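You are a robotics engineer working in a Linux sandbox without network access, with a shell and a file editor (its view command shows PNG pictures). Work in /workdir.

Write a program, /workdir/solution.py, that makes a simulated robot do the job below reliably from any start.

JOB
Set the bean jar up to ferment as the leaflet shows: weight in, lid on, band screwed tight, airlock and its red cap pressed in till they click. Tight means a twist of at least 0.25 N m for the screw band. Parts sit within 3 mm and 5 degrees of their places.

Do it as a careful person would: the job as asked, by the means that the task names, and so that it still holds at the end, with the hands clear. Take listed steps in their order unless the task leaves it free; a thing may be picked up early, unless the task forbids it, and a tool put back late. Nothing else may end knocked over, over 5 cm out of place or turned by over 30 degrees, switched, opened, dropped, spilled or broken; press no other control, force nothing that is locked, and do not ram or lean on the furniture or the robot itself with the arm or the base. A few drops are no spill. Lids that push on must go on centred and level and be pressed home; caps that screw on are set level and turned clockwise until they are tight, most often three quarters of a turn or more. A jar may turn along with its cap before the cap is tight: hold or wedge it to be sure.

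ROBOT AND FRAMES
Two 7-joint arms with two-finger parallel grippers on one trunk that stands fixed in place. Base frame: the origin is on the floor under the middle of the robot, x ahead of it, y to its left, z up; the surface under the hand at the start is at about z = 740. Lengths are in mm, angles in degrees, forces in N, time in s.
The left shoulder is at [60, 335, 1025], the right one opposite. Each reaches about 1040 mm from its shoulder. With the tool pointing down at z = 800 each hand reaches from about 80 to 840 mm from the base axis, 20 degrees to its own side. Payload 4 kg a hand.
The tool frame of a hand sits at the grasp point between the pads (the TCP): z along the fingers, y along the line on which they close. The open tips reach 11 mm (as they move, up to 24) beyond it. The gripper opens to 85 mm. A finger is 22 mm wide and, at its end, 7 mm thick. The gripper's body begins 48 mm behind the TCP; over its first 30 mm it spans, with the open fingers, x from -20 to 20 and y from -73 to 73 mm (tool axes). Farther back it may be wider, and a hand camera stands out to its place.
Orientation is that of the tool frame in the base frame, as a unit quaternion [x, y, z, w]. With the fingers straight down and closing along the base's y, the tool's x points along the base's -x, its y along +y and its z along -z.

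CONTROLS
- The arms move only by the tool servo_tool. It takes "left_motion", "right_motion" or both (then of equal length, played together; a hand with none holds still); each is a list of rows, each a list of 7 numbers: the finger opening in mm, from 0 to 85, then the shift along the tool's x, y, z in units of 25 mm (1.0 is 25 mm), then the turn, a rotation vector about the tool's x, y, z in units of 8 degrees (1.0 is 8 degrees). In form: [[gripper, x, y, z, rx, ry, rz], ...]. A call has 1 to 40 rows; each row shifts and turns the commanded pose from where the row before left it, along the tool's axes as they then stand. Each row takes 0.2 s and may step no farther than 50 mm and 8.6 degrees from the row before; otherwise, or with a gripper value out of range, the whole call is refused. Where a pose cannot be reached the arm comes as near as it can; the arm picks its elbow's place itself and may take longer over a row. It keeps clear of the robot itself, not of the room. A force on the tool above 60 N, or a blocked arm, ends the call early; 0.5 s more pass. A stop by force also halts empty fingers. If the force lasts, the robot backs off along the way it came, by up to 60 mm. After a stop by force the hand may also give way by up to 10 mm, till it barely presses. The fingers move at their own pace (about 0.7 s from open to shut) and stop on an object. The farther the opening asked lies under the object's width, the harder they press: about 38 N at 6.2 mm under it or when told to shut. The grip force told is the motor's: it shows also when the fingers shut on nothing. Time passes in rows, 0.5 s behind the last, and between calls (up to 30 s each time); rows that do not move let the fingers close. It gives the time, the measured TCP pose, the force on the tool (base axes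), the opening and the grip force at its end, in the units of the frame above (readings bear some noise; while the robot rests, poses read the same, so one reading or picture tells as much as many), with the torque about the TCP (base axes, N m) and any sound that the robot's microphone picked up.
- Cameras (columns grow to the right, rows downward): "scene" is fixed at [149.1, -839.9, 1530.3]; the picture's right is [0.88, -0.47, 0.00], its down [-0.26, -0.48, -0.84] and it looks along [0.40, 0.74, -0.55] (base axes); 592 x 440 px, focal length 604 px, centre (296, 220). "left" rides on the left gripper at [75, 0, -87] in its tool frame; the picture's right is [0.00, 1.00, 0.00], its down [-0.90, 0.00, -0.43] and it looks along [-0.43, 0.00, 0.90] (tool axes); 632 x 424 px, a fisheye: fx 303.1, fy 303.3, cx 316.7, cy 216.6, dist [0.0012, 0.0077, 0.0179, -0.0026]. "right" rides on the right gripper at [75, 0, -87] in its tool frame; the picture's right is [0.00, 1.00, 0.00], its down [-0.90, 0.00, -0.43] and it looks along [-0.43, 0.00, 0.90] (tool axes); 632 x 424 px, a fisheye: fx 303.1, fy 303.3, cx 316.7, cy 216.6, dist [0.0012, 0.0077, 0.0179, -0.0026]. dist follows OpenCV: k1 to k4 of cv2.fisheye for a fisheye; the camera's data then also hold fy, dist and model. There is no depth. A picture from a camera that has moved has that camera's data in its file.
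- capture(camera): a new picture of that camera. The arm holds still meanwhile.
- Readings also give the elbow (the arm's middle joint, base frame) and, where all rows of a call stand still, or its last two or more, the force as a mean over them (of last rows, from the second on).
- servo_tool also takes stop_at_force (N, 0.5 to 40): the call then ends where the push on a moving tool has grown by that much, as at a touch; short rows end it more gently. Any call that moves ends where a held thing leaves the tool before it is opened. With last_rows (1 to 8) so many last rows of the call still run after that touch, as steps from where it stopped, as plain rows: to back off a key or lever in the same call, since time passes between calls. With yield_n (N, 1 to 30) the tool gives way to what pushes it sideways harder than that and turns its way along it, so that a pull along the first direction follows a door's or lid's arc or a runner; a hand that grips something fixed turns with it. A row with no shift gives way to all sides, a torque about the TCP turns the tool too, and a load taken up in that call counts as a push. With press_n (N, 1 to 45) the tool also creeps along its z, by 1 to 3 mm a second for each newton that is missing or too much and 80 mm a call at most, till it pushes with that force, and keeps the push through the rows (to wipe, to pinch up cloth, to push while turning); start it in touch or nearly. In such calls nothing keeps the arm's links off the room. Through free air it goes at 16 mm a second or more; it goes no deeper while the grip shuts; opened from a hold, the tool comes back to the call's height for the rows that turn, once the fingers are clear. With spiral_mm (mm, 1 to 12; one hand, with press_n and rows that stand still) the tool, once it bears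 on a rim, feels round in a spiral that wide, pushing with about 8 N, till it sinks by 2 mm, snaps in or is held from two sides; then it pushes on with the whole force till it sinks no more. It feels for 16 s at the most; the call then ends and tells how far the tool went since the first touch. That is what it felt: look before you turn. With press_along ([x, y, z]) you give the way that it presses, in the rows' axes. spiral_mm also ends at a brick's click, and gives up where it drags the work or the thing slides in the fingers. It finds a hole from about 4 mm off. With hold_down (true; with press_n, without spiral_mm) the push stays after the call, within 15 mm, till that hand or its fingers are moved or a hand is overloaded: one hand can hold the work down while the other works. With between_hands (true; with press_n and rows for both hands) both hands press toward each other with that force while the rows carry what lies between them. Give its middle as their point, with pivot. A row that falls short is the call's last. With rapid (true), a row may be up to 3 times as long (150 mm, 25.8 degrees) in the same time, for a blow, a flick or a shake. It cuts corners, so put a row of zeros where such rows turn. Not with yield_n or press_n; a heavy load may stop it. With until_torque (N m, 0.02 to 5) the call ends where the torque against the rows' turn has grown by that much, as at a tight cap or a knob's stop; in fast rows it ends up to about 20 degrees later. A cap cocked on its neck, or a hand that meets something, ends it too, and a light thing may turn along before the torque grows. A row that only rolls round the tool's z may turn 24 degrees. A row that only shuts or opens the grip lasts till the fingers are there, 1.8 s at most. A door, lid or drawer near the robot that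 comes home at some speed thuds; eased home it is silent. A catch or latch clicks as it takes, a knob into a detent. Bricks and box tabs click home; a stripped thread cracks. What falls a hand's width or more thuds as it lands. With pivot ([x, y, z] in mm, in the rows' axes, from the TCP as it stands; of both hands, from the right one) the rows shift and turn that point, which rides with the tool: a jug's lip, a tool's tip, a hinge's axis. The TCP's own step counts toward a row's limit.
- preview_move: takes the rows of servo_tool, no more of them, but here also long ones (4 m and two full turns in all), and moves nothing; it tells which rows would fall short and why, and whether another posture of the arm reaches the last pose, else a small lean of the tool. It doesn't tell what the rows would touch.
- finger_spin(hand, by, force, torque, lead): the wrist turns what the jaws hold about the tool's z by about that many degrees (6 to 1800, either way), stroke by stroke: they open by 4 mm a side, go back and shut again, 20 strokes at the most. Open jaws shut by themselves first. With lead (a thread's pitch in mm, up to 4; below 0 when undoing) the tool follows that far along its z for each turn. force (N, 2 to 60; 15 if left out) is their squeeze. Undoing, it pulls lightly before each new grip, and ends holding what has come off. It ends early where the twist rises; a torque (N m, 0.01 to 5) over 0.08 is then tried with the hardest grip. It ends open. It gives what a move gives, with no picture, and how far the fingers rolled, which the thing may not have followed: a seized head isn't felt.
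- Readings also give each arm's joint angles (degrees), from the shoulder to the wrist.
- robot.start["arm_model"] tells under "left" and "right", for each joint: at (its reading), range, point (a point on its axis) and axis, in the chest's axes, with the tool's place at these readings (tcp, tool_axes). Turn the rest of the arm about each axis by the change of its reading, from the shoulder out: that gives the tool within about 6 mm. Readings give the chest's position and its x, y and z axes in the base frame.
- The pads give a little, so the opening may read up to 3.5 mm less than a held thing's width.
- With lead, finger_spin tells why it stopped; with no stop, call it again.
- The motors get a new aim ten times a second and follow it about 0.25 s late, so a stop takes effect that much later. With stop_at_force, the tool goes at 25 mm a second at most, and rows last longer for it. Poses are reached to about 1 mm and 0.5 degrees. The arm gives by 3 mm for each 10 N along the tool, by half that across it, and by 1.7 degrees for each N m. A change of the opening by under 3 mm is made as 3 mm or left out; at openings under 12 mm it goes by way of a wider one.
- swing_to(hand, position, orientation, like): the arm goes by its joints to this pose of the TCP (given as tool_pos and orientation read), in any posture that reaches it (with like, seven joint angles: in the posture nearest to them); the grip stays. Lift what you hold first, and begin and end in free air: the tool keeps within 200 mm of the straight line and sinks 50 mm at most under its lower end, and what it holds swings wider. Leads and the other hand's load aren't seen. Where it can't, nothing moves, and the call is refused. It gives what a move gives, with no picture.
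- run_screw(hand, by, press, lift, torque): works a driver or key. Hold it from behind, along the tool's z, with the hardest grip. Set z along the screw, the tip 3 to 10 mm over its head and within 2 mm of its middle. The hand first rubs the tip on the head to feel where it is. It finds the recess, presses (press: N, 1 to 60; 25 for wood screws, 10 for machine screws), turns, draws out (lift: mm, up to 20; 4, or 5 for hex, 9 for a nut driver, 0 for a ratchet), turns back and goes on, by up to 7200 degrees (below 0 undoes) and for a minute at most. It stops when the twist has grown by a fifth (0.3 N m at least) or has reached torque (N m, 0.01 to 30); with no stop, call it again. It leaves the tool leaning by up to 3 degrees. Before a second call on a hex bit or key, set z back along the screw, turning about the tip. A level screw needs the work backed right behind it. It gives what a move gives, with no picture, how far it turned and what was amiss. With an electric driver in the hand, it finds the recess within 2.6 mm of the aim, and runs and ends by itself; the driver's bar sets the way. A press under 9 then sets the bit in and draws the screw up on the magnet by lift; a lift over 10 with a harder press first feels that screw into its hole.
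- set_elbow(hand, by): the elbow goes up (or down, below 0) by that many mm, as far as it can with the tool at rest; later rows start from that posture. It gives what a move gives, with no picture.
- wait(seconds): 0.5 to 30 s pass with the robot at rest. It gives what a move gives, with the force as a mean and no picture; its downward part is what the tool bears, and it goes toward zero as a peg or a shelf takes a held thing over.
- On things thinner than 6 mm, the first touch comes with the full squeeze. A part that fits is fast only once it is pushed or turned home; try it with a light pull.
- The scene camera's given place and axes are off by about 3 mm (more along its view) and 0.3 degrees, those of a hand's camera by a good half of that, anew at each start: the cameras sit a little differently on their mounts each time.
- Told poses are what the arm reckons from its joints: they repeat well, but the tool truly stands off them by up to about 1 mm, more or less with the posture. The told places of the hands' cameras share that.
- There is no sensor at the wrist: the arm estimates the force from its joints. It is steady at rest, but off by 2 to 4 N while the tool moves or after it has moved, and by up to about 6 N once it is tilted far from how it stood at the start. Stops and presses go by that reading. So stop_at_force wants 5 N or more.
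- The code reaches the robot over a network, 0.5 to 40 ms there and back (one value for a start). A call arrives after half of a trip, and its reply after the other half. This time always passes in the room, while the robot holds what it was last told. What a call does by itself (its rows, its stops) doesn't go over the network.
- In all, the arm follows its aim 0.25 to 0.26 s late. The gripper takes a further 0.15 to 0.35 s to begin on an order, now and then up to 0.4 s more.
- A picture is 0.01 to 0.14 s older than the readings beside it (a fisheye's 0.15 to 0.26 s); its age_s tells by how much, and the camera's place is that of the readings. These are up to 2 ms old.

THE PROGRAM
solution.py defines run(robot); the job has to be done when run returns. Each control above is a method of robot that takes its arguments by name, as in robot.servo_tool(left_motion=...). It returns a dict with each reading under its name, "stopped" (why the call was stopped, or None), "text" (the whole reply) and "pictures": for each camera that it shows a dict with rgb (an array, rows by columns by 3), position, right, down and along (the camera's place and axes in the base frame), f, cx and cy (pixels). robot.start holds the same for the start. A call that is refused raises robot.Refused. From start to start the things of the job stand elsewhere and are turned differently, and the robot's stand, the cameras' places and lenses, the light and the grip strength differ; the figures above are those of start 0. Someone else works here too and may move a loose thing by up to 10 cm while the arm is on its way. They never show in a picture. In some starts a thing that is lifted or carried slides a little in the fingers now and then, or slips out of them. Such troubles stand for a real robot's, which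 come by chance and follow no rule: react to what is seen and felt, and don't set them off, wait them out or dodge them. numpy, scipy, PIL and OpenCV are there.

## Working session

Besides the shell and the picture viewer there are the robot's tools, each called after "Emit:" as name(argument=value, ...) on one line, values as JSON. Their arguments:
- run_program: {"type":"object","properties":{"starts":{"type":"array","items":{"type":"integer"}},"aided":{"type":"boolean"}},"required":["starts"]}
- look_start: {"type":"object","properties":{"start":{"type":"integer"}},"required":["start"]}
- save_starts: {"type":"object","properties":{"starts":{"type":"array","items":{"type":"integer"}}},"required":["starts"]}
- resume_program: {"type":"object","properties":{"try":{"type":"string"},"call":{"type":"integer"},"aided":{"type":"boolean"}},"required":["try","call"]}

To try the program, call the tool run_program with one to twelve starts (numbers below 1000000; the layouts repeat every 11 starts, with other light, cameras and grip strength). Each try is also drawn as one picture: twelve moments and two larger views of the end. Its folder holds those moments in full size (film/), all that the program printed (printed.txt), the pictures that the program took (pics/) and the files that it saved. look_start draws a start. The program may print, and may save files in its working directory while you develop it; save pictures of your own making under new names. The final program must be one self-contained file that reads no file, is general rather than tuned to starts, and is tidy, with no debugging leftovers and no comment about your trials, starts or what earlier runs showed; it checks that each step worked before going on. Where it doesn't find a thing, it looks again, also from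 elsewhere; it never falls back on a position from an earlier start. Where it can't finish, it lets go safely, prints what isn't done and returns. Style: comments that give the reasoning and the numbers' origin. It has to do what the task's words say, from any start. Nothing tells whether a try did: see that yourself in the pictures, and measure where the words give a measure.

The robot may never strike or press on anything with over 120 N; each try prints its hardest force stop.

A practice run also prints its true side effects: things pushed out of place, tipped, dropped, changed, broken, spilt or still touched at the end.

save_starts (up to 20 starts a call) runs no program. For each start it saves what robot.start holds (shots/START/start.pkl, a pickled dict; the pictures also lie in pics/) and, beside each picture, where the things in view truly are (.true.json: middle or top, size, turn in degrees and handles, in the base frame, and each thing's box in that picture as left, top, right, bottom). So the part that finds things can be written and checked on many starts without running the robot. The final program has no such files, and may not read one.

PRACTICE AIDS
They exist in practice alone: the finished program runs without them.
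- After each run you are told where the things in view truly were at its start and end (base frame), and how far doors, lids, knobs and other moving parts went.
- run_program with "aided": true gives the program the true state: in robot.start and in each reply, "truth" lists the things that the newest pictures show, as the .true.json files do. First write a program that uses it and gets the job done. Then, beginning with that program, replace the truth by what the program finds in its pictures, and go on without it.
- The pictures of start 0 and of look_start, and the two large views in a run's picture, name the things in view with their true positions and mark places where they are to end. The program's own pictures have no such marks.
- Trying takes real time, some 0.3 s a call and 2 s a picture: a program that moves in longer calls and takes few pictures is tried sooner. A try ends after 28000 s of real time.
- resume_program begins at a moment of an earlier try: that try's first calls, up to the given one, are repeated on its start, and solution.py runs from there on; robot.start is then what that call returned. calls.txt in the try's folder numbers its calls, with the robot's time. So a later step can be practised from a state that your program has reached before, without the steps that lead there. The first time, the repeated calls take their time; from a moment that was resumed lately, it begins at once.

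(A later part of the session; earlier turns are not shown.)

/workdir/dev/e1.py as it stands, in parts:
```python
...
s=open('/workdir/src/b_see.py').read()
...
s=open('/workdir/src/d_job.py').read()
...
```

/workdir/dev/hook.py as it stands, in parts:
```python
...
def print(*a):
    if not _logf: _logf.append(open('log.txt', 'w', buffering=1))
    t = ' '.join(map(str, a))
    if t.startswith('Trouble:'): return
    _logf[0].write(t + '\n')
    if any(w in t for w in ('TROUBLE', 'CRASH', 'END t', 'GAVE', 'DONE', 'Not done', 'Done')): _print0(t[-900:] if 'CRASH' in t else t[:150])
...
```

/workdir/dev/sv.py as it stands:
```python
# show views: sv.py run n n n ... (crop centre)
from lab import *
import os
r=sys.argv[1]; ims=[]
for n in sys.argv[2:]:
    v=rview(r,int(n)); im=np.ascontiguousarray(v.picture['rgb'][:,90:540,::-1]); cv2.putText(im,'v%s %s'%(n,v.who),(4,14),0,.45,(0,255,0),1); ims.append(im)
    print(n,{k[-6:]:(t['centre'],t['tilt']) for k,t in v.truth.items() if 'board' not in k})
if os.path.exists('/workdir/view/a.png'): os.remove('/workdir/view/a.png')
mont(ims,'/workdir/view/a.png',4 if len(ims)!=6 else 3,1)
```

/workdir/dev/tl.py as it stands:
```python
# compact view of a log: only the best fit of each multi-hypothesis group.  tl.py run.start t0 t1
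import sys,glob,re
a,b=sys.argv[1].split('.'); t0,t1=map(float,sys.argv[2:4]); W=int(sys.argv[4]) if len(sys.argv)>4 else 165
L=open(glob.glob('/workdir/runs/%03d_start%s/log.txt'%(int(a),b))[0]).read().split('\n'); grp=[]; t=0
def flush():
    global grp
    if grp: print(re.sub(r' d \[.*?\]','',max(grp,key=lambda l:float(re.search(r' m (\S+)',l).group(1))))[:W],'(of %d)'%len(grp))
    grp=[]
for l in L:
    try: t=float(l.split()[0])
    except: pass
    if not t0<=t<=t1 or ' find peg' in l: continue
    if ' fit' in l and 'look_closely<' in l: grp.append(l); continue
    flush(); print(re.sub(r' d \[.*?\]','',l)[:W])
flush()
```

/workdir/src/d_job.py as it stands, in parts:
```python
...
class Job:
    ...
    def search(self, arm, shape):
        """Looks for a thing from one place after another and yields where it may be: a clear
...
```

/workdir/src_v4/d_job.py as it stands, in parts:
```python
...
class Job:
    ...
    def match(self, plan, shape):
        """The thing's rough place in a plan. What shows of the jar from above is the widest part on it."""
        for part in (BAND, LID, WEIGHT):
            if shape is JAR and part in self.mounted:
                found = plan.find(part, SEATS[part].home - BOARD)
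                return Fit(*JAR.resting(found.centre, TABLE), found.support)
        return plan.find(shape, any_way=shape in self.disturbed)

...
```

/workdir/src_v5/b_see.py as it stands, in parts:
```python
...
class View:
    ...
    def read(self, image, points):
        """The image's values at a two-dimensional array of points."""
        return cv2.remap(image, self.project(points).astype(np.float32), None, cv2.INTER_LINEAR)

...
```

Emit:
run_program(starts=[85,86,87,88,89,90,91,92,93,94,95,96], aided=true)

```text
start 85: the program ran to its end; ended at 500 s after 323 calls; force stops 0; side effects: none; picture: runs/042_start85/film.png
truly, at the start (base frame, mm): bean jar middle [677.0, -80.0, 807.0], turned -83.0 degrees; pickle weight middle [707.0, 84.0, 761.0], turned 102.0 degrees; vented lid middle [785.0, 209.0, 759.0], turned 65.0 degrees; screw band middle [583.0, 75.0, 755.0], turned -46.0 degrees; airlock middle [651.0, -363.0, 764.0], turned -16.0 degrees; airlock cap middle [713.0, -303.0, 755.0], turned -138.0 degrees; pale green board middle [698.0, 146.0, 744.0], turned -91.0 degrees; pale green peg board middle [689.0, -265.0, 754.0], turned -96.0 degrees
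truly, at the end (base frame, mm): bean jar middle [677.0, -79.0, 807.0], turned -83.0 degrees; pickle weight middle [678.0, -79.0, 855.0], turned 102.0 degrees; vented lid middle [677.0, -79.0, 880.0], turned 49.0 degrees; screw band middle [677.0, -79.0, 871.0], turned 94.0 degrees; airlock middle [677.0, -79.0, 920.0], turned -99.0 degrees; airlock cap middle [677.0, -79.0, 964.0], turned -149.0 degrees; pale green peg board middle [689.0, -265.0, 754.0], turned -96.0 degrees; pale green board middle [698.0, 146.0, 744.0], turned -91.0 degrees
 144.8 #104 TROUBLE travel<hover: the lid slipped out of the fingers
Done: the jar is set up to ferment.
END t 500 calls 323 pics 70

start 86: the program ran to its end; ended at 488 s after 321 calls; force stops 0; side effects: none; picture: runs/042_start86/film.png
truly, at the start (base frame, mm): bean jar middle [690.0, -15.0, 807.0], turned -83.0 degrees; pickle weight middle [703.0, 149.0, 761.0], turned -20.0 degrees; vented lid middle [732.0, 269.0, 759.0], turned 105.0 degrees; screw band middle [604.0, 129.0, 757.0], turned -35.0 degrees; airlock middle [575.0, -248.0, 764.0], turned 36.0 degrees; airlock cap middle [662.0, -167.0, 755.0], turned -97.0 degrees; pale green board middle [664.0, 196.0, 744.0], turned -78.0 degrees
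truly, at the end (base frame, mm): bean jar middle [691.0, -16.0, 807.0], turned -83.0 degrees; pickle weight middle [692.0, -16.0, 855.0], turned -21.0 degrees; vented lid middle [691.0, -15.0, 880.0], turned 91.0 degrees; screw band middle [691.0, -16.0, 871.0], turned 140.0 degrees; airlock middle [691.0, -15.0, 920.0], turned -108.0 degrees; airlock cap middle [691.0, -15.0, 964.0], turned -118.0 degrees; pale green board middle [664.0, 196.0, 744.0], turned -78.0 degrees; pale green peg board middle [681.0, -251.0, 754.0], turned -97.0 degrees
Done: the jar is set up to ferment.
END t 488 calls 321 pics 67

start 87: the program ran to its end; ended at 533 s after 349 calls; force stops 0; side effects: none; picture: runs/042_start87/film.png
truly, at the start (base frame, mm): bean jar middle [723.0, -169.0, 807.0], turned -66.0 degrees; pickle weight middle [623.0, 40.0, 758.0], turned 5.0 degrees; vented lid middle [740.0, 145.0, 759.0], turned -100.0 degrees; screw band middle [765.0, -12.0, 757.0], turned -171.0 degrees; airlock middle [716.0, -359.0, 764.0], turned 43.0 degrees; airlock cap middle [695.0, -267.0, 755.0], turned -155.0 degrees; pale green peg board middle [743.0, -339.0, 754.0], turned -89.0 degrees
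truly, at the end (base frame, mm): bean jar middle [723.0, -171.0, 807.0], turned -65.0 degrees; pickle weight middle [723.0, -172.0, 855.0], turned -35.0 degrees; vented lid middle [723.0, -171.0, 880.0], turned -95.0 degrees; screw band middle [723.0, -171.0, 871.0], turned -11.0 degrees; airlock middle [723.0, -171.0, 921.0], turned -120.0 degrees; airlock cap middle [723.0, -171.0, 964.0], turned -165.0 degrees; pale green peg board middle [743.0, -339.0, 754.0], turned -89.0 degrees
Done: the jar is set up to ferment.
END t 533 calls 349 pics 69

start 88: the program ran to its end; ended at 637 s after 444 calls; force stops 1, the hardest at 60 N; side effects: none; picture: runs/042_start88/film.png
truly, at the start (base frame, mm): bean jar middle [660.0, -24.0, 807.0], turned -70.0 degrees; pickle weight middle [619.0, 216.0, 761.0], turned -174.0 degrees; vented lid middle [674.0, 282.0, 759.0], turned 83.0 degrees; screw band middle [584.0, 119.0, 755.0], turned -170.0 degrees; airlock middle [653.0, -143.0, 764.0], turned -107.0 degrees; airlock cap middle [732.0, -229.0, 755.0], turned -171.0 degrees; pale green peg board middle [685.0, -196.0, 754.0], turned -95.0 degrees
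truly, at the end (base frame, mm): bean jar middle [659.0, -22.0, 807.0], turned -65.0 degrees; pickle weight middle [660.0, -22.0, 855.0], turned 176.0 degrees; vented lid middle [660.0, -22.0, 880.0], turned 61.0 degrees; screw band middle [659.0, -22.0, 871.0], turned -35.0 degrees; airlock middle [660.0, -22.0, 920.0], turned -143.0 degrees; airlock cap middle [660.0, -22.0, 964.0], turned -167.0 degrees; pale green peg board middle [685.0, -196.0, 754.0], turned -95.0 degrees; pale green board middle [698.0, 182.0, 744.0], turned -99.0 degrees
 323.8 #193 TROUBLE swing<travel: the airlock slipped out of the fingers
Done: the jar is set up to ferment.
END t 637 calls 444 pics 88

start 89: the program ran to its end; ended at 499 s after 325 calls; force stops 0; side effects: none; picture: runs/042_start89/film.png
truly, at the start (base frame, mm): bean jar middle [657.0, -66.0, 807.0], turned -110.0 degrees; pickle weight middle [725.0, 83.0, 761.0], turned -40.0 degrees; vented lid middle [785.0, 191.0, 759.0], turned 16.0 degrees; screw band middle [577.0, 122.0, 757.0], turned 121.0 degrees; airlock middle [648.0, -342.0, 764.0], turned 165.0 degrees; airlock cap middle [740.0, -255.0, 755.0], turned 86.0 degrees; pale green board middle [689.0, 114.0, 744.0], turned -93.0 degrees
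truly, at the end (base frame, mm): bean jar middle [657.0, -65.0, 807.0], turned -110.0 degrees; pickle weight middle [658.0, -64.0, 855.0], turned -40.0 degrees; vented lid middle [657.0, -64.0, 880.0], turned -8.0 degrees; screw band middle [657.0, -65.0, 871.0], turned -84.0 degrees; airlock middle [657.0, -64.0, 920.0], turned -99.0 degrees; airlock cap middle [657.0, -64.0, 964.0], turned 76.0 degrees; pale green peg board middle [654.0, -258.0, 754.0], turned -102.0 degrees; pale green board middle [689.0, 114.0, 744.0], turned -93.0 degrees
Done: the jar is set up to ferment.
END t 499 calls 325 pics 67

start 90: the program ran to its end; ended at 494 s after 322 calls; force stops 0; side effects: none; picture: runs/042_start90/film.png
truly, at the start (base frame, mm): bean jar middle [729.0, -91.0, 807.0], turned -74.0 degrees; pickle weight middle [770.0, 90.0, 761.0], turned -16.0 degrees; vented lid middle [627.0, 19.0, 756.0], turned -161.0 degrees; screw band middle [669.0, 142.0, 757.0], turned 18.0 degrees; airlock middle [743.0, -195.0, 764.0], turned -109.0 degrees; airlock cap middle [708.0, -350.0, 755.0], turned 172.0 degrees; pale green peg board middle [730.0, -272.0, 754.0], turned -94.0 degrees; pale green board middle [746.0, 110.0, 744.0], turned -90.0 degrees
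truly, at the end (base frame, mm): bean jar middle [729.0, -89.0, 807.0], turned -73.0 degrees; pickle weight middle [729.0, -89.0, 855.0], turned -15.0 degrees; vented lid middle [730.0, -89.0, 880.0], turned 155.0 degrees; screw band middle [729.0, -89.0, 871.0], turned -166.0 degrees; airlock middle [730.0, -89.0, 920.0], turned -110.0 degrees; pale green peg board middle [730.0, -272.0, 754.0], turned -94.0 degrees; pale green board middle [746.0, 110.0, 744.0], turned -90.0 degrees
Done: the jar is set up to ferment.
END t 494 calls 322 pics 67

start 91: the program ran to its end; ended at 512 s after 349 calls; force stops 0; side effects: none; picture: runs/042_start91/film.png
truly, at the start (base frame, mm): bean jar middle [675.0, -85.0, 807.0], turned -100.0 degrees; pickle weight middle [702.0, 56.0, 761.0], turned -118.0 degrees; vented lid middle [761.0, 174.0, 759.0], turned -16.0 degrees; screw band middle [581.0, 15.0, 755.0], turned -164.0 degrees; airlock middle [677.0, -331.0, 764.0], turned 150.0 degrees; airlock cap middle [600.0, -197.0, 755.0], turned 26.0 degrees; pale green peg board middle [647.0, -282.0, 754.0], turned -97.0 degrees; pale green board middle [697.0, 91.0, 744.0], turned -92.0 degrees
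truly, at the end (base frame, mm): bean jar middle [675.0, -84.0, 807.0], turned -100.0 degrees; pickle weight middle [675.0, -84.0, 855.0], turned -123.0 degrees; vented lid middle [675.0, -84.0, 880.0], turned -22.0 degrees; screw band middle [675.0, -84.0, 871.0], turned -18.0 degrees; airlock middle [675.0, -84.0, 920.0], turned -110.0 degrees; airlock cap middle [675.0, -84.0, 964.0], turned 15.0 degrees; pale green peg board middle [647.0, -282.0, 754.0], turned -97.0 degrees; pale green board middle [697.0, 91.0, 744.0], turned -92.0 degrees
Done: the jar is set up to ferment.
END t 512 calls 349 pics 70

start 92: the program ran to its end; ended at 542 s after 355 calls; force stops 0; side effects: none; picture: runs/042_start92/film.png
truly, at the start (base frame, mm): bean jar middle [661.0, -13.0, 807.0], turned -105.0 degrees; pickle weight middle [766.0, 251.0, 761.0], turned 171.0 degrees; vented lid middle [582.0, 176.0, 759.0], turned 99.0 degrees; screw band middle [727.0, 125.0, 757.0], turned 172.0 degrees; airlock middle [710.0, -279.0, 764.0], turned 137.0 degrees; airlock cap middle [793.0, -138.0, 752.0], turned -126.0 degrees; pale green board middle [680.0, 164.0, 744.0], turned -79.0 degrees; pale green peg board middle [676.0, -231.0, 754.0], turned -96.0 degrees
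truly, at the end (base frame, mm): bean jar middle [661.0, -13.0, 807.0], turned -102.0 degrees; pickle weight middle [661.0, -13.0, 855.0], turned 164.0 degrees; vented lid middle [661.0, -13.0, 880.0], turned 102.0 degrees; screw band middle [661.0, -13.0, 871.0], turned -12.0 degrees; airlock middle [661.0, -13.0, 920.0], turned 61.0 degrees; airlock cap middle [661.0, -13.0, 964.0], turned 135.0 degrees; pale green peg board middle [676.0, -231.0, 754.0], turned -96.0 degrees; pale green board middle [680.0, 164.0, 744.0], turned -79.0 degrees
Done: the jar is set up to ferment.
END t 542 calls 355 pics 74

start 93: the program ran to its end; ended at 597 s after 397 calls; force stops 0; side effects: none; picture: runs/042_start93/film.png
truly, at the start (base frame, mm): bean jar middle [710.0, -114.0, 807.0], turned -80.0 degrees; pickle weight middle [864.0, 28.0, 759.0], turned -165.0 degrees; vented lid middle [710.0, 179.0, 759.0], turned 178.0 degrees; screw band middle [682.0, 24.0, 757.0], turned -164.0 degrees; airlock middle [711.0, -376.0, 764.0], turned 42.0 degrees; airlock cap middle [781.0, -325.0, 755.0], turned 180.0 degrees; pale green peg board middle [742.0, -282.0, 754.0], turned -89.0 degrees
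truly, at the end (base frame, mm): bean jar middle [710.0, -112.0, 807.0], turned -79.0 degrees; pickle weight middle [709.0, -112.0, 855.0], turned -95.0 degrees; vented lid middle [710.0, -112.0, 880.0], turned 167.0 degrees; screw band middle [710.0, -112.0, 871.0], turned 21.0 degrees; airlock middle [710.0, -112.0, 920.0], turned 59.0 degrees; airlock cap middle [710.0, -112.0, 964.0], turned 164.0 degrees; pale green peg board middle [742.0, -282.0, 754.0], turned -89.0 degrees; pale green board middle [746.0, 110.0, 744.0], turned -90.0 degrees
 347.3 #215 TROUBLE travel<travel: the airlock slipped out of the fingers
Done: the jar is set up to ferment.
END t 597 calls 397 pics 83

start 94: the program ran to its end; ended at 502 s after 328 calls; force stops 0; side effects: none; picture: runs/042_start94/film.png
truly, at the start (base frame, mm): bean jar middle [660.0, -59.0, 807.0], turned -81.0 degrees; pickle weight middle [616.0, 89.0, 761.0], turned -116.0 degrees; vented lid middle [758.0, 255.0, 759.0], turned 121.0 degrees; screw band middle [604.0, 188.0, 757.0], turned -15.0 degrees; airlock middle [646.0, -342.0, 764.0], turned 5.0 degrees; airlock cap middle [607.0, -228.0, 755.0], turned 135.0 degrees; pale green peg board middle [696.0, -240.0, 754.0], turned -90.0 degrees; pale green board middle [689.0, 171.0, 744.0], turned -93.0 degrees
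truly, at the end (base frame, mm): bean jar middle [661.0, -58.0, 807.0], turned -82.0 degrees; pickle weight middle [661.0, -59.0, 855.0], turned -117.0 degrees; vented lid middle [661.0, -58.0, 880.0], turned 146.0 degrees; screw band middle [661.0, -58.0, 871.0], turned 160.0 degrees; airlock middle [661.0, -58.0, 920.0], turned -100.0 degrees; airlock cap middle [661.0, -58.0, 964.0], turned 146.0 degrees; pale green peg board middle [696.0, -240.0, 754.0], turned -90.0 degrees; pale green board middle [689.0, 171.0, 744.0], turned -93.0 degrees
Done: the jar is set up to ferment.
END t 502 calls 328 pics 67

start 95: the program ran to its end; ended at 552 s after 359 calls; force stops 0; side effects: none; picture: runs/042_start95/film.png
truly, at the start (base frame, mm): bean jar middle [711.0, 39.0, 807.0], turned -110.0 degrees; pickle weight middle [845.0, 106.0, 758.0], turned -99.0 degrees; vented lid middle [707.0, 261.0, 759.0], turned 72.0 degrees; screw band middle [655.0, 170.0, 757.0], turned -171.0 degrees; airlock middle [706.0, -254.0, 764.0], turned 56.0 degrees; airlock cap middle [625.0, -151.0, 753.0], turned -80.0 degrees; pale green peg board middle [746.0, -190.0, 754.0], turned -90.0 degrees
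truly, at the end (base frame, mm): bean jar middle [709.0, 40.0, 807.0], turned -108.0 degrees; pickle weight middle [709.0, 41.0, 855.0], turned -175.0 degrees; vented lid middle [708.0, 40.0, 880.0], turned 60.0 degrees; screw band middle [709.0, 40.0, 871.0], turned 4.0 degrees; airlock middle [708.0, 40.0, 920.0], turned -109.0 degrees; airlock cap middle [708.0, 40.0, 964.0], turned -79.0 degrees; pale green board middle [727.0, 203.0, 744.0], turned -86.0 degrees; pale green peg board middle [746.0, -190.0, 754.0], turned -90.0 degrees
Done: the jar is set up to ferment.
END t 552 calls 359 pics 74

start 96: the program ran to its end; ended at 534 s after 357 calls; force stops 0; side effects: none; picture: runs/042_start96/film.png
truly, at the start (base frame, mm): bean jar middle [677.0, -80.0, 807.0], turned -83.0 degrees; pickle weight middle [707.0, 84.0, 761.0], turned 102.0 degrees; vented lid middle [785.0, 209.0, 759.0], turned 65.0 degrees; screw band middle [583.0, 75.0, 755.0], turned -46.0 degrees; airlock middle [651.0, -363.0, 764.0], turned -16.0 degrees; airlock cap middle [713.0, -303.0, 755.0], turned -138.0 degrees
truly, at the end (base frame, mm): bean jar middle [678.0, -81.0, 807.0], turned -84.0 degrees; pickle weight middle [678.0, -81.0, 855.0], turned 101.0 degrees; vented lid middle [678.0, -80.0, 880.0], turned 54.0 degrees; screw band middle [678.0, -81.0, 871.0], turned 146.0 degrees; airlock middle [678.0, -80.0, 920.0], turned -99.0 degrees; airlock cap middle [678.0, -80.0, 964.0], turned -139.0 degrees; pale green peg board middle [689.0, -265.0, 754.0], turned -96.0 degrees; pale green board middle [698.0, 146.0, 744.0], turned -91.0 degrees
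Done: the jar is set up to ferment.
END t 534 calls 357 pics 72
```

View /workdir/runs/042_start90/film.png

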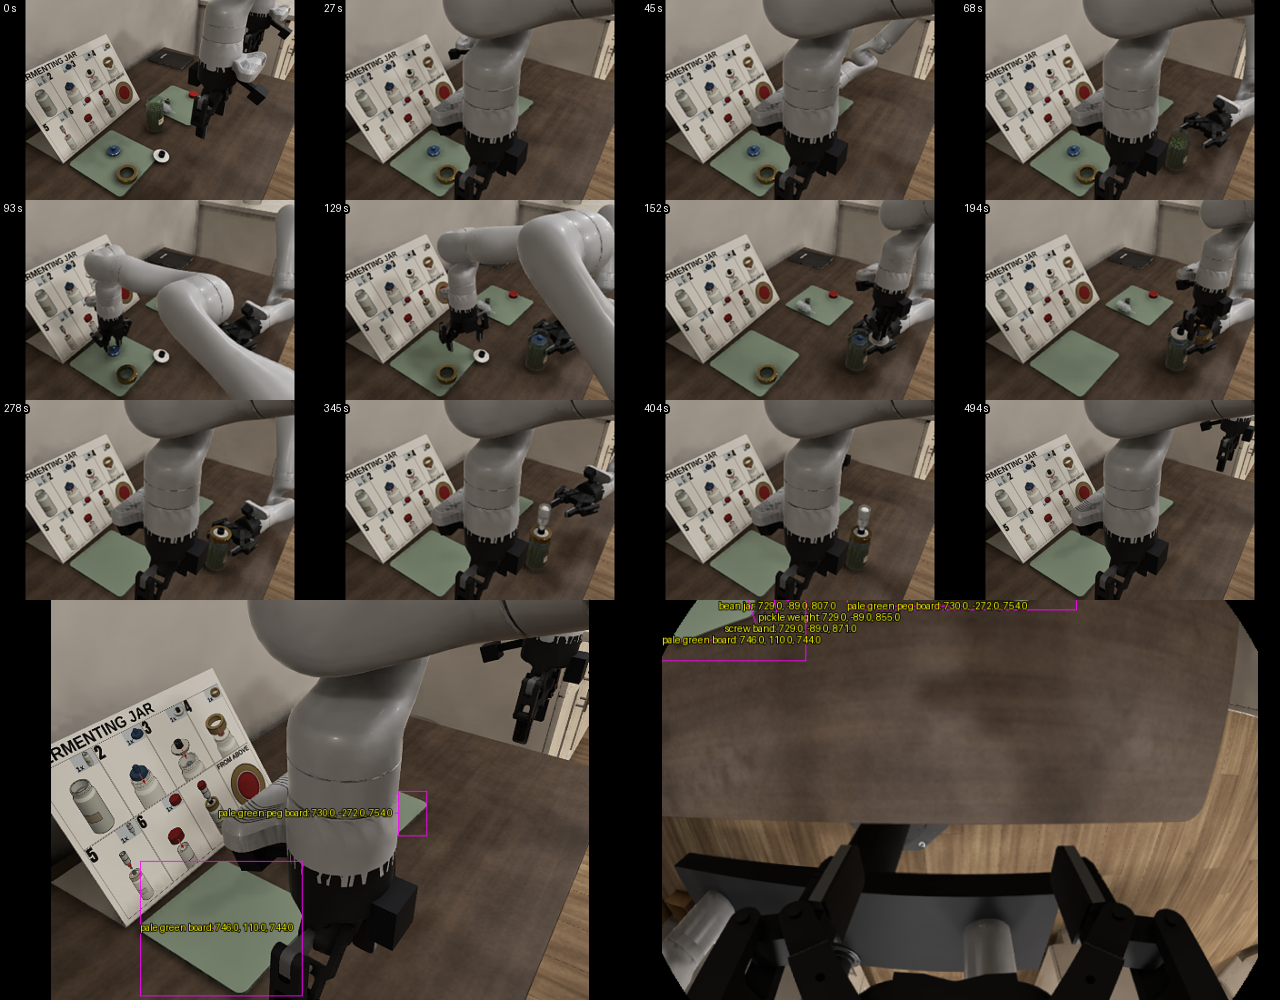

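```bash
cd /workdir && tail -22 runs/042_start90/log.txt | cut -c1-200; echo; python3 dev/tl.py 42.85 135 165 200; echo; grep -B3 -A4 "60 N\|above" runs/042_start88/log.txt | cut -c1-230; python3 dev/st.py 42
```

```text
 416.7   fit71 red cap lies_straight<hover v[55] s 0.97 m 48 c [393.7 -55.2 997.8] d [0.7 0.1 0.9] tilt 0.7 err [1.7 -0.2 0.8]
 416.7   fit72 ew band sight_jar<aim v[55] s 0.50 m -41 c [470.9 -54.5 871.5] d [0.9 -0.1 0.0] tilt 0.0 err [1.9 0.5 0.5]
 416.7   fit73 airlock aim<put_on v[55] s 0.95 m 86 c [470.7 -54.8 920.8] d [-0.2 -0.3 0.3] tilt 0.4 err [0.7 -0.8 -0.2] tt 1
 422.4   DESCENT red cap foot [-0.2 -0.5 973.9] -> [-0.1 0.1 957.5]
       press [471.3 -54.1 985.6] [0.5 -0.7 10.7]
       press [471.6 -53.7 985.5] [-0.5 -0.6 14.3]
 424.6 #270 r servo_tool press<let_go pos [471.9 -53.8 985.3] F [-0.5 -0.2 16.5] w 38.0 J [11, 33, -39, 80, 22, 73, -51] |  | snap 
       press [471.9 -53.8 985.3] [-0.5 -0.2 16.5]
 434.3   find ew band matches<find_jar s 0.75 c [470.9 -54.5 871.5] err [1.9 -0.5 0.5]
 434.3   fit74 ew band sight_jar<find_jar v[56, 57] s 0.62 m 22 c [470.1 -54.3 871.5] d [-0.8 0.2 0.0] tilt 0.0 err [1.1 -0.3 0.5]
 434.3   fit75 red cap check_seat<stack v[56, 57] s 0.98 m 110 c [471.0 -54.4 964.2] d [0.8 -0.2 0.7] tilt 0.6 err [1.0 -0.4 0.2] tt 1
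 438.6   find ew band matches<find_jar s 0.76 c [470.1 -54.3 871.5] err [1.1 -0.3 0.5]
 438.6   fit76 ew band sight_jar<find_jar v[58, 59] s 0.62 m 21 c [470.2 -54.4 871.5] d [0.1 -0.1 -0.0] tilt 0.0 err [1.2 -0.4 0.5]
 451.9   fit77 ew band sight_jar<take_jar v[60] s 0.79 m 94 c [469.7 -54.7 871.2] d [-0.5 -0.3 -0.3] tilt 0.0 err [0.7 -0.7 0.2]
 455.0   fit78 ew band sight_jar<take_jar v[61] s 0.72 m 117 c [469.5 -54.8 871.1] d [-0.2 -0.1 -0.4] tilt 0.1 err [0.5 -0.8 0.1]
 457.4   fit79 ew band sight_jar<take_jar v[62] s 0.74 m 119 c [469.9 -55.0 871.1] d [0.4 -0.2 -0.4] tilt 0.1 err [0.9 -1.0 0.1]
 460.0   fit80 ew band sight_jar<take_jar v[63] s 0.75 m 123 c [469.9 -55.1 871.1] d [-0.0 -0.1 -0.4] tilt 0.1 err [0.9 -1.1 0.1]
 470.1   fit81 ew band set_jar_down<release_jar v[64] s 0.71 m 94 c [730.1 -89.8 884.0] d [0.2 0.1 -0.1] tilt 0.0 err [1.1 -0.8 0.0]
 490.8   find ew band matches<find_jar s 0.69 c [732.2 -87.4 871.5] err [3.2 1.6 0.5]
 490.8   fit82 ew band sight_jar<find_jar v[65, 66] s 0.60 m -29 c [730.5 -88.9 871.5] d [-1.7 -1.5 0.0] tilt 0.0 err [1.5 0.1 0.5]
Done: the jar is set up to ferment.
END t 494 calls 322 pics 67

 137.2   fit22 lid     grasp<pick_up v[23] s 0.93 m 95 c [784.1 208.7 759.8] tilt 0.2 err [-0.9 -0.3 0.8]
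 141.0   fit23 lid     grasp<pick_up v[24] s 0.92 m 63 c [784.3 208.7 759.4] tilt 0.4 err [-0.7 -0.3 0.4]
 144.8   fit24 lid     lies_straight<pick_up v[25] s 0.63 m 10 c [784.5 210.1 815.3] tilt 1.1 err [-0.5 -0.9 0.3]
 144.8   fit25 lid     lies_straight<pick_up v[25] s 0.62 m 9 c [784.5 210.1 815.2] tilt 1.6 err [-0.5 -0.9 0.2]
 144.8   fit26 lid     lies_straight<pick_up v[25] s 0.62 m 9 c [784.5 210.1 815.2] tilt 1.7 err [-0.5 -0.9 0.2]
 144.8 #104 TROUBLE travel<hover: the lid slipped out of the fingers
 147.9 #105 FAILED CALL l servo_tool travel<hover<put_on pos [746.0 198.8 980.7] w 0.0 | stopped in row 12 (left hand): the held thing left the tool; | thud
 154.4   fit27 lid     look_closely<locate v[26, 27] s 0.93 m 183 c [755.4 214.7 759.6] tilt 0.7 err [-0.6 -0.3 0.6] (of 14)
 154.4   grasp lid pos [755.4 214.7 783.1] cam az -10 lean 0 askew 0 width 20 (0.2 s)
 162.5   fit41 lid     grasp<pick_up v[28] s 0.92 m 78 c [755.8 214.7 759.8] tilt 0.2 err [-0.2 -0.3 0.8]

weight [1, 1, 1, 1, 1, 1, 1, 1, 1, 1, 1, 1]
lid [1, 1, 1, 1, 1, 1, 1, 1, 1, 1, 1, 1]
screw band [1, 1, 1, 1, 1, 1, 1, 1, 1, 1, 1, 1]
airlock [1, 1, 1, 7, 1, 1, 1, 1, 2, 1, 2, 1]
red cap [1, 1, 1, 1, 1, 1, 1, 1, 1, 1, 1, 1]
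```

```bash
cd /workdir/dev && python3 sv.py 42.90 64 65 66; cd ..; python3 dev/tl.py 42.88 300 540 200 | grep -v "lies_straight<pick\|find " | awk '!/lies_straight/ || (c++%3==2)' | cut -c1-200
```

```text
64 {'an jar': ([729.0, -89.0, 820.0], 0), 'weight': ([729.0, -89.0, 868.0], 0), 'ed lid': ([730.0, -89.0, 893.0], 0), 'w band': ([729.0, -89.0, 884.0], 0), 'irlock': ([730.0, -89.0, 933.0], 0), 'ck cap': ([730.0, -89.0, 976.0], 0), 'eaflet': ([977.0, 8.0, 873.0], 0)}
65 {'an jar': ([729.0, -89.0, 807.0], 0), 'weight': ([729.0, -89.0, 855.0], 0), 'ed lid': ([730.0, -89.0, 880.0], 0), 'w band': ([729.0, -89.0, 871.0], 0), 'irlock': ([730.0, -89.0, 920.0], 0), 'ck cap': ([730.0, -89.0, 964.0], 0), 'eaflet': ([977.0, 8.0, 873.0], 0)}
66 {'an jar': ([729.0, -89.0, 807.0], 0), 'weight': ([729.0, -89.0, 855.0], 0), 'ed lid': ([730.0, -89.0, 880.0], 0), 'w band': ([729.0, -89.0, 871.0], 0), 'irlock': ([730.0, -89.0, 920.0], 0), 'ck cap': ([730.0, -89.0, 964.0], 0), 'eaflet': ([977.0, 8.0, 873.0], 0)}
 304.5 #181 r set_elbow mind_elbow<travel pos [648.4 -139.6 833.2] F [0.5 0.2 -0.4] w 50.5 J [7, 55, -24, 62, 22, 66, 116] |  |  
 306.2   fit47 airlock grasp<pick_up v[41] s 0.84 m 68 c [654.1 -144.0 763.6] tilt 89.6 err [1.1 -1.0 -0.4]
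 310.2   fit48 airlock grasp<pick_up v[42] s 0.84 m 76 c [654.3 -144.1 763.9] tilt 89.5 err [1.3 -1.1 -0.1]
 323.8 #193 TROUBLE swing<travel: the airlock slipped out of the fingers
 326.0 #194 FAILED CALL r swing_to swing<travel<hover pos [624.9 -342.1 974.9] w 0.0 | stopped (right hand): the held thing left the tool; the comm | thud
 346.4   fit52 airlock look_closely<locate v[46, 47] s 0.84 m 124 c [764.3 -284.2 764.2] tilt 91.1 err [0.3 -0.2 0.2] tt 91 (of 1)
 346.4   grasp airlock pos [758.6 -287.4 777.0] cam az -151 lean 0 askew 0 width 32 (0.1 s)
 357.9   fit53 airlock grasp<pick_up v[48] s 0.85 m 79 c [764.5 -285.2 763.4] tilt 89.9 err [0.5 -1.2 -0.6] tt 91
 361.8   fit54 airlock grasp<pick_up v[49] s 0.85 m 79 c [764.6 -285.1 763.9] tilt 89.5 err [0.6 -1.1 -0.1] tt 91
 383.0   fit60 airlock lies_straight<hover v[51] s 0.73 m 63 c [478.4 -42.2 1007.2] tilt 1.7 err [-0.6 0.8 1.2] tt 2
 385.5   fit63 airlock lies_straight<hover v[52] s 0.76 m 66 c [477.4 -43.7 961.1] tilt 1.3 err [-0.6 0.3 1.1] tt 2
 385.5   fit64 grommet sight_jar<aim v[52] s 0.88 m 27 c [477.9 -38.8 885.0] tilt 0.0 err [-1.1 0.2 5.0]
 389.9   DESCENT airlock foot [0.5 0.5 900.0] -> [0.6 0.1 887.2]
 393.8   fit67 airlock lies_straight<hover v[53] s 0.77 m 65 c [476.1 -43.1 1007.1] tilt 1.4 err [0.1 -0.1 1.1] tt 2
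 396.4   fit70 airlock lies_straight<hover v[54] s 0.78 m 62 c [475.6 -43.7 961.6] tilt 1.4 err [-0.4 0.3 1.6] tt 2
 396.4   fit71 grommet sight_jar<aim v[54] s 0.91 m 28 c [477.9 -38.7 885.0] tilt 0.0 err [-1.1 0.3 5.0]
 400.9   DESCENT airlock foot [0.6 0.0 900.2] -> [0.8 -0.0 887.5]
 404.7   fit74 airlock lies_straight<hover v[55] s 0.77 m 62 c [475.5 -42.8 1006.2] tilt 1.9 err [-0.5 0.2 1.2] tt 3
 407.1   fit77 airlock lies_straight<hover v[56] s 0.80 m 64 c [475.3 -43.6 961.0] tilt 1.5 err [-0.7 -0.6 1.0] tt 3
 407.1   fit78 grommet sight_jar<aim v[56] s 0.88 m 26 c [477.8 -39.0 885.0] tilt 0.0 err [-1.2 -0.0 5.0]
 411.2   DESCENT airlock foot [-0.3 0.2 900.4] -> [0.4 0.1 889.8]
 415.1   fit81 airlock lies_straight<hover v[57] s 0.72 m 65 c [476.1 -43.6 1006.9] tilt 1.5 err [-0.9 0.4 0.9] tt 2
 417.8   fit84 airlock lies_straight<hover v[58] s 0.79 m 64 c [475.0 -44.0 961.1] tilt 1.7 err [-1.0 0.0 1.1] tt 3
 417.8   fit85 grommet sight_jar<aim v[58] s 0.77 m 22 c [478.0 -39.0 885.0] tilt 0.0 err [-1.0 0.0 5.0]
 422.2   DESCENT airlock foot [-0.7 -0.8 900.2] -> [0.2 -0.4 887.3]
 426.0   fit88 airlock lies_straight<hover v[59] s 0.74 m 50 c [476.0 -44.5 1003.9] tilt 1.4 err [-0.0 0.5 0.9] tt 2
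 428.4   fit91 airlock lies_straight<hover v[60] s 0.82 m 64 c [476.2 -45.1 961.5] tilt 1.7 err [0.2 -0.1 0.5] tt 2
 428.4   fit92 grommet sight_jar<aim v[60] s 0.85 m 28 c [478.0 -39.4 885.0] tilt 0.0 err [0.0 0.6 5.0]
 432.4   DESCENT airlock foot [0.8 1.6 900.1] -> [0.8 1.5 891.1]
 436.1   fit95 airlock lies_straight<hover v[61] s 0.77 m 63 c [476.2 -43.2 1006.2] tilt 1.2 err [-0.8 0.8 1.2] tt 2
 438.7   fit98 airlock lies_straight<hover v[62] s 0.74 m 58 c [476.2 -43.0 960.7] tilt 1.8 err [-0.8 1.0 0.7] tt 2
 438.7   fit99 grommet sight_jar<aim v[62] s 0.82 m 22 c [477.9 -38.8 885.0] tilt 0.0 err [-0.1 1.2 5.0]
 442.7   DESCENT airlock foot [-0.2 -0.7 900.1] -> [0.1 0.2 890.8]
 446.5   fit102 airlock lies_straight<hover v[63] s 0.74 m 54 c [474.9 -43.2 1005.9] tilt 1.2 err [-1.1 -0.2 0.9] tt 2
 448.9   fit105 airlock lies_straight<hover v[64] s 0.77 m 63 c [475.2 -43.3 960.9] tilt 2.1 err [-0.8 0.7 0.9] tt 3
 448.9   fit106 grommet sight_jar<aim v[64] s 0.85 m 22 c [477.7 -39.2 885.0] tilt 0.0 err [-0.3 0.8 5.0]
 453.4   DESCENT airlock foot [1.7 -0.7 899.5] -> [1.0 0.2 887.0]
       press [473.7 -53.9 941.4] [0.6 -0.8 7.4]
       press [473.5 -54.0 941.4] [0.8 -1.3 10.8]
       press [473.4 -54.0 940.8] [1.1 -1.7 13.9]
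       press [473.3 -54.2 938.0] [1.9 -0.9 11.1]
       press [473.6 -54.1 935.5] [1.6 -1.3 12.5]
       press [473.5 -54.1 935.1] [1.4 -1.8 15.2]
       press [473.2 -54.4 934.9] [1.3 -2.6 19.0]
       press [473.2 -54.5 934.5] [0.3 -4.3 22.1]
       press [472.9 -54.4 933.8] [1.2 -4.1 24.4]
       press [472.8 -54.5 933.3] [1.8 -4.4 27.9]
 479.5   fit107 ew band sight_jar<find_jar v[65, 66] s 0.66 m 43 c [479.5 -40.1 871.5] tilt 0.0 err [1.5 -0.1 0.5]
 479.5   fit108 airlock check_seat<stack v[65, 66] s 0.80 m 116 c [479.9 -39.0 925.1] tilt 1.5 err [0.9 -0.0 0.1] tt 1
       press [480.2 -40.7 995.9] [0.2 -0.3 4.3]
       press [480.3 -40.6 995.8] [-0.2 -0.7 7.6]
       press [480.6 -40.5 995.7] [-0.4 -1.0 11.0]
       press [480.5 -40.4 995.7] [0.2 -0.9 14.2]
       press [481.0 -40.1 995.7] [0.1 -1.4 16.9]
       press [481.0 -40.0 995.7] [-0.6 -1.9 19.9]
       press [481.2 -39.7 995.6] [-1.1 -2.5 23.5]
       press [481.4 -39.6 995.5] [-1.5 -2.8 26.8]
       press [481.2 -39.6 995.5] [-0.6 -2.6 28.0]
       press [481.2 -39.4 995.4] [-0.7 -2.6 30.8]
       press [481.2 -39.3 995.3] [-1.0 -3.1 34.0]
       press [481.6 -39.3 995.1] [-1.5 -2.7 37.1]
       press [481.8 -38.6 994.9] [-1.9 -3.6 40.1]
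 497.5 #334 r servo_tool press<click_in pos [482.0 -39.3 991.9] F [-0.2 -0.8 3.5] w 21.6 J [14, 35, -37, 76, 21, 76, -51] | stopped in row 1 (right hand): the force on the tool passed  | snap 
       press [482.0 -39.3 991.9] [-0.2 -0.8 3.5]
 506.0   fit109 ew band sight_jar<find_jar v[67, 68] s 0.68 m 54 c [479.7 -39.9 871.5] tilt 0.0 err [0.7 0.1 0.5]
 506.0   fit110 airlock check_seat<click_in v[67, 68] s 0.76 m 114 c [479.9 -38.9 920.8] tilt 1.3 err [0.9 0.1 -0.2] tt 1
 512.9   fit111 red cap look_closely<locate v[69, 70] s 0.86 m 90 c [756.3 -185.1 756.3] tilt 1.7 err [1.3 -1.1 1.3] (of 1)
 512.9   grasp red cap pos [756.3 -185.1 774.3] cam az -10 lean 0 askew 0 width 38 (0.2 s)
 518.5   fit112 red cap grasp<pick_up v[71] s 1.00 m 64 c [756.4 -185.3 755.7] tilt 0.2 err [1.4 -1.3 0.7]
 522.5   fit113 red cap grasp<pick_up v[72] s 0.97 m 79 c [756.2 -185.4 755.7] tilt 0.2 err [1.2 -1.4 0.7]
 537.6   fit119 red cap lies_straight<hover v[74] s 0.97 m 57 c [403.6 -40.0 997.9] tilt 1.8 err [1.6 0.0 0.9]
 537.6   fit120 ew band sight_jar<aim v[74] s 0.70 m 9 c [480.3 -39.9 871.5] tilt 0.0 err [1.3 0.1 0.5]
 537.6   fit121 airlock aim<put_on v[74] s 0.90 m 67 c [480.0 -39.3 920.8] tilt 0.8 err [1.0 -0.3 -0.2] tt 1
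```

View /workdir/view/a.png

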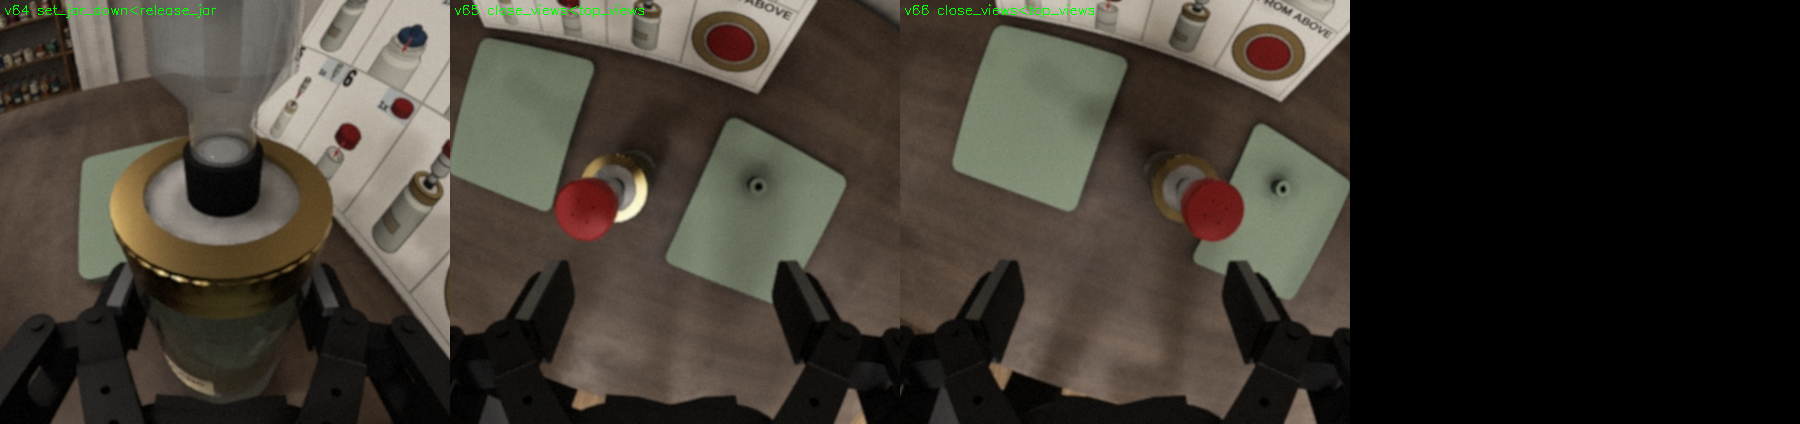

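```bash
cd /workdir && for d in runs/03[3-9]_* runs/04[0-2]_*; do z=$(grep "DESCENT airlock" $d/log.txt 2>/dev/null | sed 's/.*-> \[\(.*\)\]/\1/' | awk '{printf "%s ", $3}'); [ -n "$z" ] && echo "$(basename $d | sed 's/_start/./') $z"; done > /tmp/desc.txt; awk 'NF>2' /tmp/desc.txt; echo; awk '{for(i=2;i<=NF;i++) h[int($i)]++} END{for(k in h) print k, h[k]}' /tmp/desc.txt | sort -n
```

```text
033.47 889.1 885.5 
033.48 889.3 885.9 
033.50 890.0 886.5 
035.52 887.3 886.7 
035.55 887.3 885.2 
035.57 889.5 885.9 
037.59 888.0 889.0 887.9 889.7 882.2 
039.62 889.7 882.6 
041.76 889.0 886.8 
041.78 888.9 884.7 
041.81 888.7 888.5 888.5 889.2 886.0 
041.82 888.5 885.9 
042.88 887.2 887.5 889.8 887.3 891.1 890.8 887.0 
042.93 887.1 885.1 
042.95 888.3 885.1 

880 1
881 9
882 6
883 2
884 5
885 26
886 16
887 8
888 7
889 9
890 2
891 1
```

```bash
cd /workdir && cat > dev/t15.py <<'E'
import glob,re
rows=[]
for d in sorted(glob.glob('/workdir/runs/03[3-9]_*')+glob.glob('/workdir/runs/04*')):
    try: L=open(d+'/log.txt').read().split('\n')
    except Exception: continue
    out=[]; prev=None; first=None
    for l in L:
        m=re.match(r'\s+press \[(.*)\] \[(.*)\]',l)
        if m:
            prev=(float(m.group(1).split()[2]),float(m.group(2).split()[2]))
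            if first is None: first=prev[1]
        elif 'snap' in l or 'click' in l.split('|')[-1] and '|' in l:
            z=float(re.search(r'pos \[(.*?)\]',l).group(1).split()[2]); who=l.split()[4]
            out.append('%s z%.0f F%s(first %s)'%(who.split('<')[-1][:8],z,prev and prev[1],first))
        elif 'fit' in l: prev=None; first=None
    print(d.split('/')[-1].replace('_start','.'),' | '.join(out))
E
python3 dev/t15.py | cut -c1-130
```

```text
033.40 click_in z991 F20.1(first 4.2) | click_in z995 F15.8(first 3.4)
033.41 click_in z991 F31.7(first 4.9) | click_in z995 F24.7(first 6.4)
033.42 let_go z926 F19.4(first 7.5) | click_in z995 F21.7(first 4.5)
033.43 click_in z992 F30.7(first 3.8) | let_go z982 F13.9(first 4.4)
033.44 click_in z991 F34.1(first 1.5) | click_in z995 F22.7(first 2.0)
033.45 
033.46 
033.47 let_go z927 F21.2(first 2.8) | click_in z995 F24.5(first 5.1)
033.48 click_in z990 F41.7(first 5.0) | let_go z983 F17.3(first 8.5)
033.49 click_in z991 F33.3(first 3.7) | let_go z976 F12.1(first 8.9)
033.50 click_in z991 F28.9(first 5.3) | click_in z995 F21.9(first 4.2)
035.34 click_in z991 F30.2(first 2.8) | let_go z975 F16.5(first 9.1)
035.35 click_in z991 F18.6(first 3.8) | let_go z984 F9.2(first 2.2)
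035.45 let_go z928 F17.1(first 7.1) | let_go z979 F14.8(first 9.0)
035.46 let_go z931 F19.6(first 3.4) | click_in z995 F21.4(first 3.7)
035.51 let_go z927 F20.9(first 5.4) | let_go z979 F15.8(first 3.9)
035.52 click_in z990 F28.6(first 3.8) | click_in z995 F17.2(first 4.1)
035.53 click_in z991 F24.5(first 4.0) | click_in z995 F18.9(first 4.5)
035.54 let_go z926 F21.0(first 8.8) | let_go z982 F18.2(first 8.6)
035.55 click_in z991 F26.6(first 3.0) | click_in z995 F21.4(first 3.3)
035.56 click_in z990 F39.4(first 3.1) | let_go z974 F10.7(first 5.5)
035.57 click_in z992 F28.8(first 5.0) | let_go z984 F9.4(first 2.6)
035.58 click_in z992 F18.9(first 4.9) | let_go z981 F14.9(first 4.5)
037.55 click_in z992 F30.8(first 3.1) | click_in z995 F23.3(first 2.9)
037.57 click_in z992 F23.6(first 2.9) | let_go z984 F14.6(first 9.2)
037.59 click_in z990 F19.6(first 4.9) | let_go z983 F12.0(first 8.9)
038.59 let_go z927 F15.8(first 6.8) | let_go z982 F13.6(first 4.4)
038.60 let_go z928 F12.0(first -3.5) | let_go z980 F11.9(first 2.1)
039.61 let_go z929 F17.7(first 7.0) | let_go z983 F10.9(first 4.5)
039.62 let_go z928 F17.4(first -1.4) | let_go z981 F14.3(first 3.2)
039.63 click_in z990 F25.4(first 4.9) | click_in z995 F22.2(first 4.2)
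039.64 click_in z990 F28.9(first 6.0) | click_in z994 F21.7(first 4.8)
039.65 let_go z930 F16.8(first 3.9) | click_in z994 F18.7(first 6.8)
039.66 click_in z991 F23.0(first 3.7) | click_in z995 F15.9(first 5.1)
039.67 click_in z991 F30.4(first 3.0) | let_go z983 F7.1(first 7.1)
039.68 let_go z926 F16.5(first -0.2) | let_go z982 F13.6(first 4.4)
039.69 let_go z926 F20.5(first 5.2) | click_in z995 F25.3(first 5.5)
039.70 let_go z926 F15.5(first 5.5) | click_in z994 F20.7(first 4.5)
039.71 click_in z991 F21.7(first 4.5) | click_in z995 F20.9(first 3.1)
039.72 click_in z990 F29.9(first 5.5) | click_in z995 F17.9(first 4.0)
040.55 click_in z991 F24.1(first 3.2) | click_in z995 F24.0(first 3.4)
040.57 click_in z992 F24.6(first 3.2) | let_go z982 F10.7(first 3.6)
040.62 let_go z928 F18.0(first 5.5) | let_go z978 F12.3(first 7.5)
040.68 let_go z926 F16.9(first -1.0) | let_go z978 F12.2(first 2.9)
041.73 let_go z928 F16.0(first 6.2) | let_go z983 F8.4(first 2.3)
041.74 click_in z991 F33.3(first 5.0) | let_go z982 F20.3(first 10.3)
041.75 click_in z992 F27.9(first 4.4) | let_go z983 F11.3(first 4.8)
041.76 click_in z991 F24.8(first 3.5) | click_in z995 F22.8(first 2.4)
041.77 click_in z991 F25.6(first 6.3) | let_go z982 F20.0(first 9.9)
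041.78 let_go z927 F24.3(first 5.6) | let_go z982 F19.4(first 11.8)
041.79 click_in z992 F42.0(first 3.6) | click_in z996 F25.1(first 5.5)
041.80 click_in z991 F27.6(first 4.3) | let_go z983 F15.0(first 4.9)
041.81 click_in z991 F34.6(first 4.0) | let_go z983 F8.3(first 8.3)
041.82 click_in z990 F29.9(first 4.1) | click_in z994 F22.8(first 5.7)
041.83 click_in z990 F36.0(first 4.2) | let_go z982 F12.1(first 7.0)
041.84 let_go z928 F20.1(first 9.3) | click_in z995 F24.7(first 3.8)
042.85 let_go z934 F16.6(first 7.4) | let_go z982 F17.4(first 11.2)
042.86 let_go z927 F22.5(first 10.3) | click_in z995 F17.8(first 4.2)
042.87 click_in z992 F26.3(first 6.2) | click_in z995 F23.8(first 7.0)
042.88 click_in z992 F40.1(first 4.3) | click_in z996 F17.7(first 5.2)
042.89 let_go z927 F20.0(first 6.5) | click_in z994 F21.5(first 3.7)
042.90 click_in z991 F21.0(first 3.4) | let_go z985 F14.3(first 10.7)
042.91 click_in z991 F27.2(first 4.2) | click_in z994 F20.7(first 6.0)
042.92 click_in z991 F28.1(first 4.7) | let_go z982 F17.1(first 10.6)
042.93 click_in z991 F26.5(first 4.0) | let_go z985 F13.4(first 3.8)
042.94 click_in z991 F23.3(first 4.3) | let_go z983 F13.0(first 3.7)
042.95 click_in z991 F23.6(first 2.8) | let_go z982 F10.6(first 7.1)
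042.96 click_in z992 F16.7(first 2.1) | click_in z995 F21.1(first 3.9)
```

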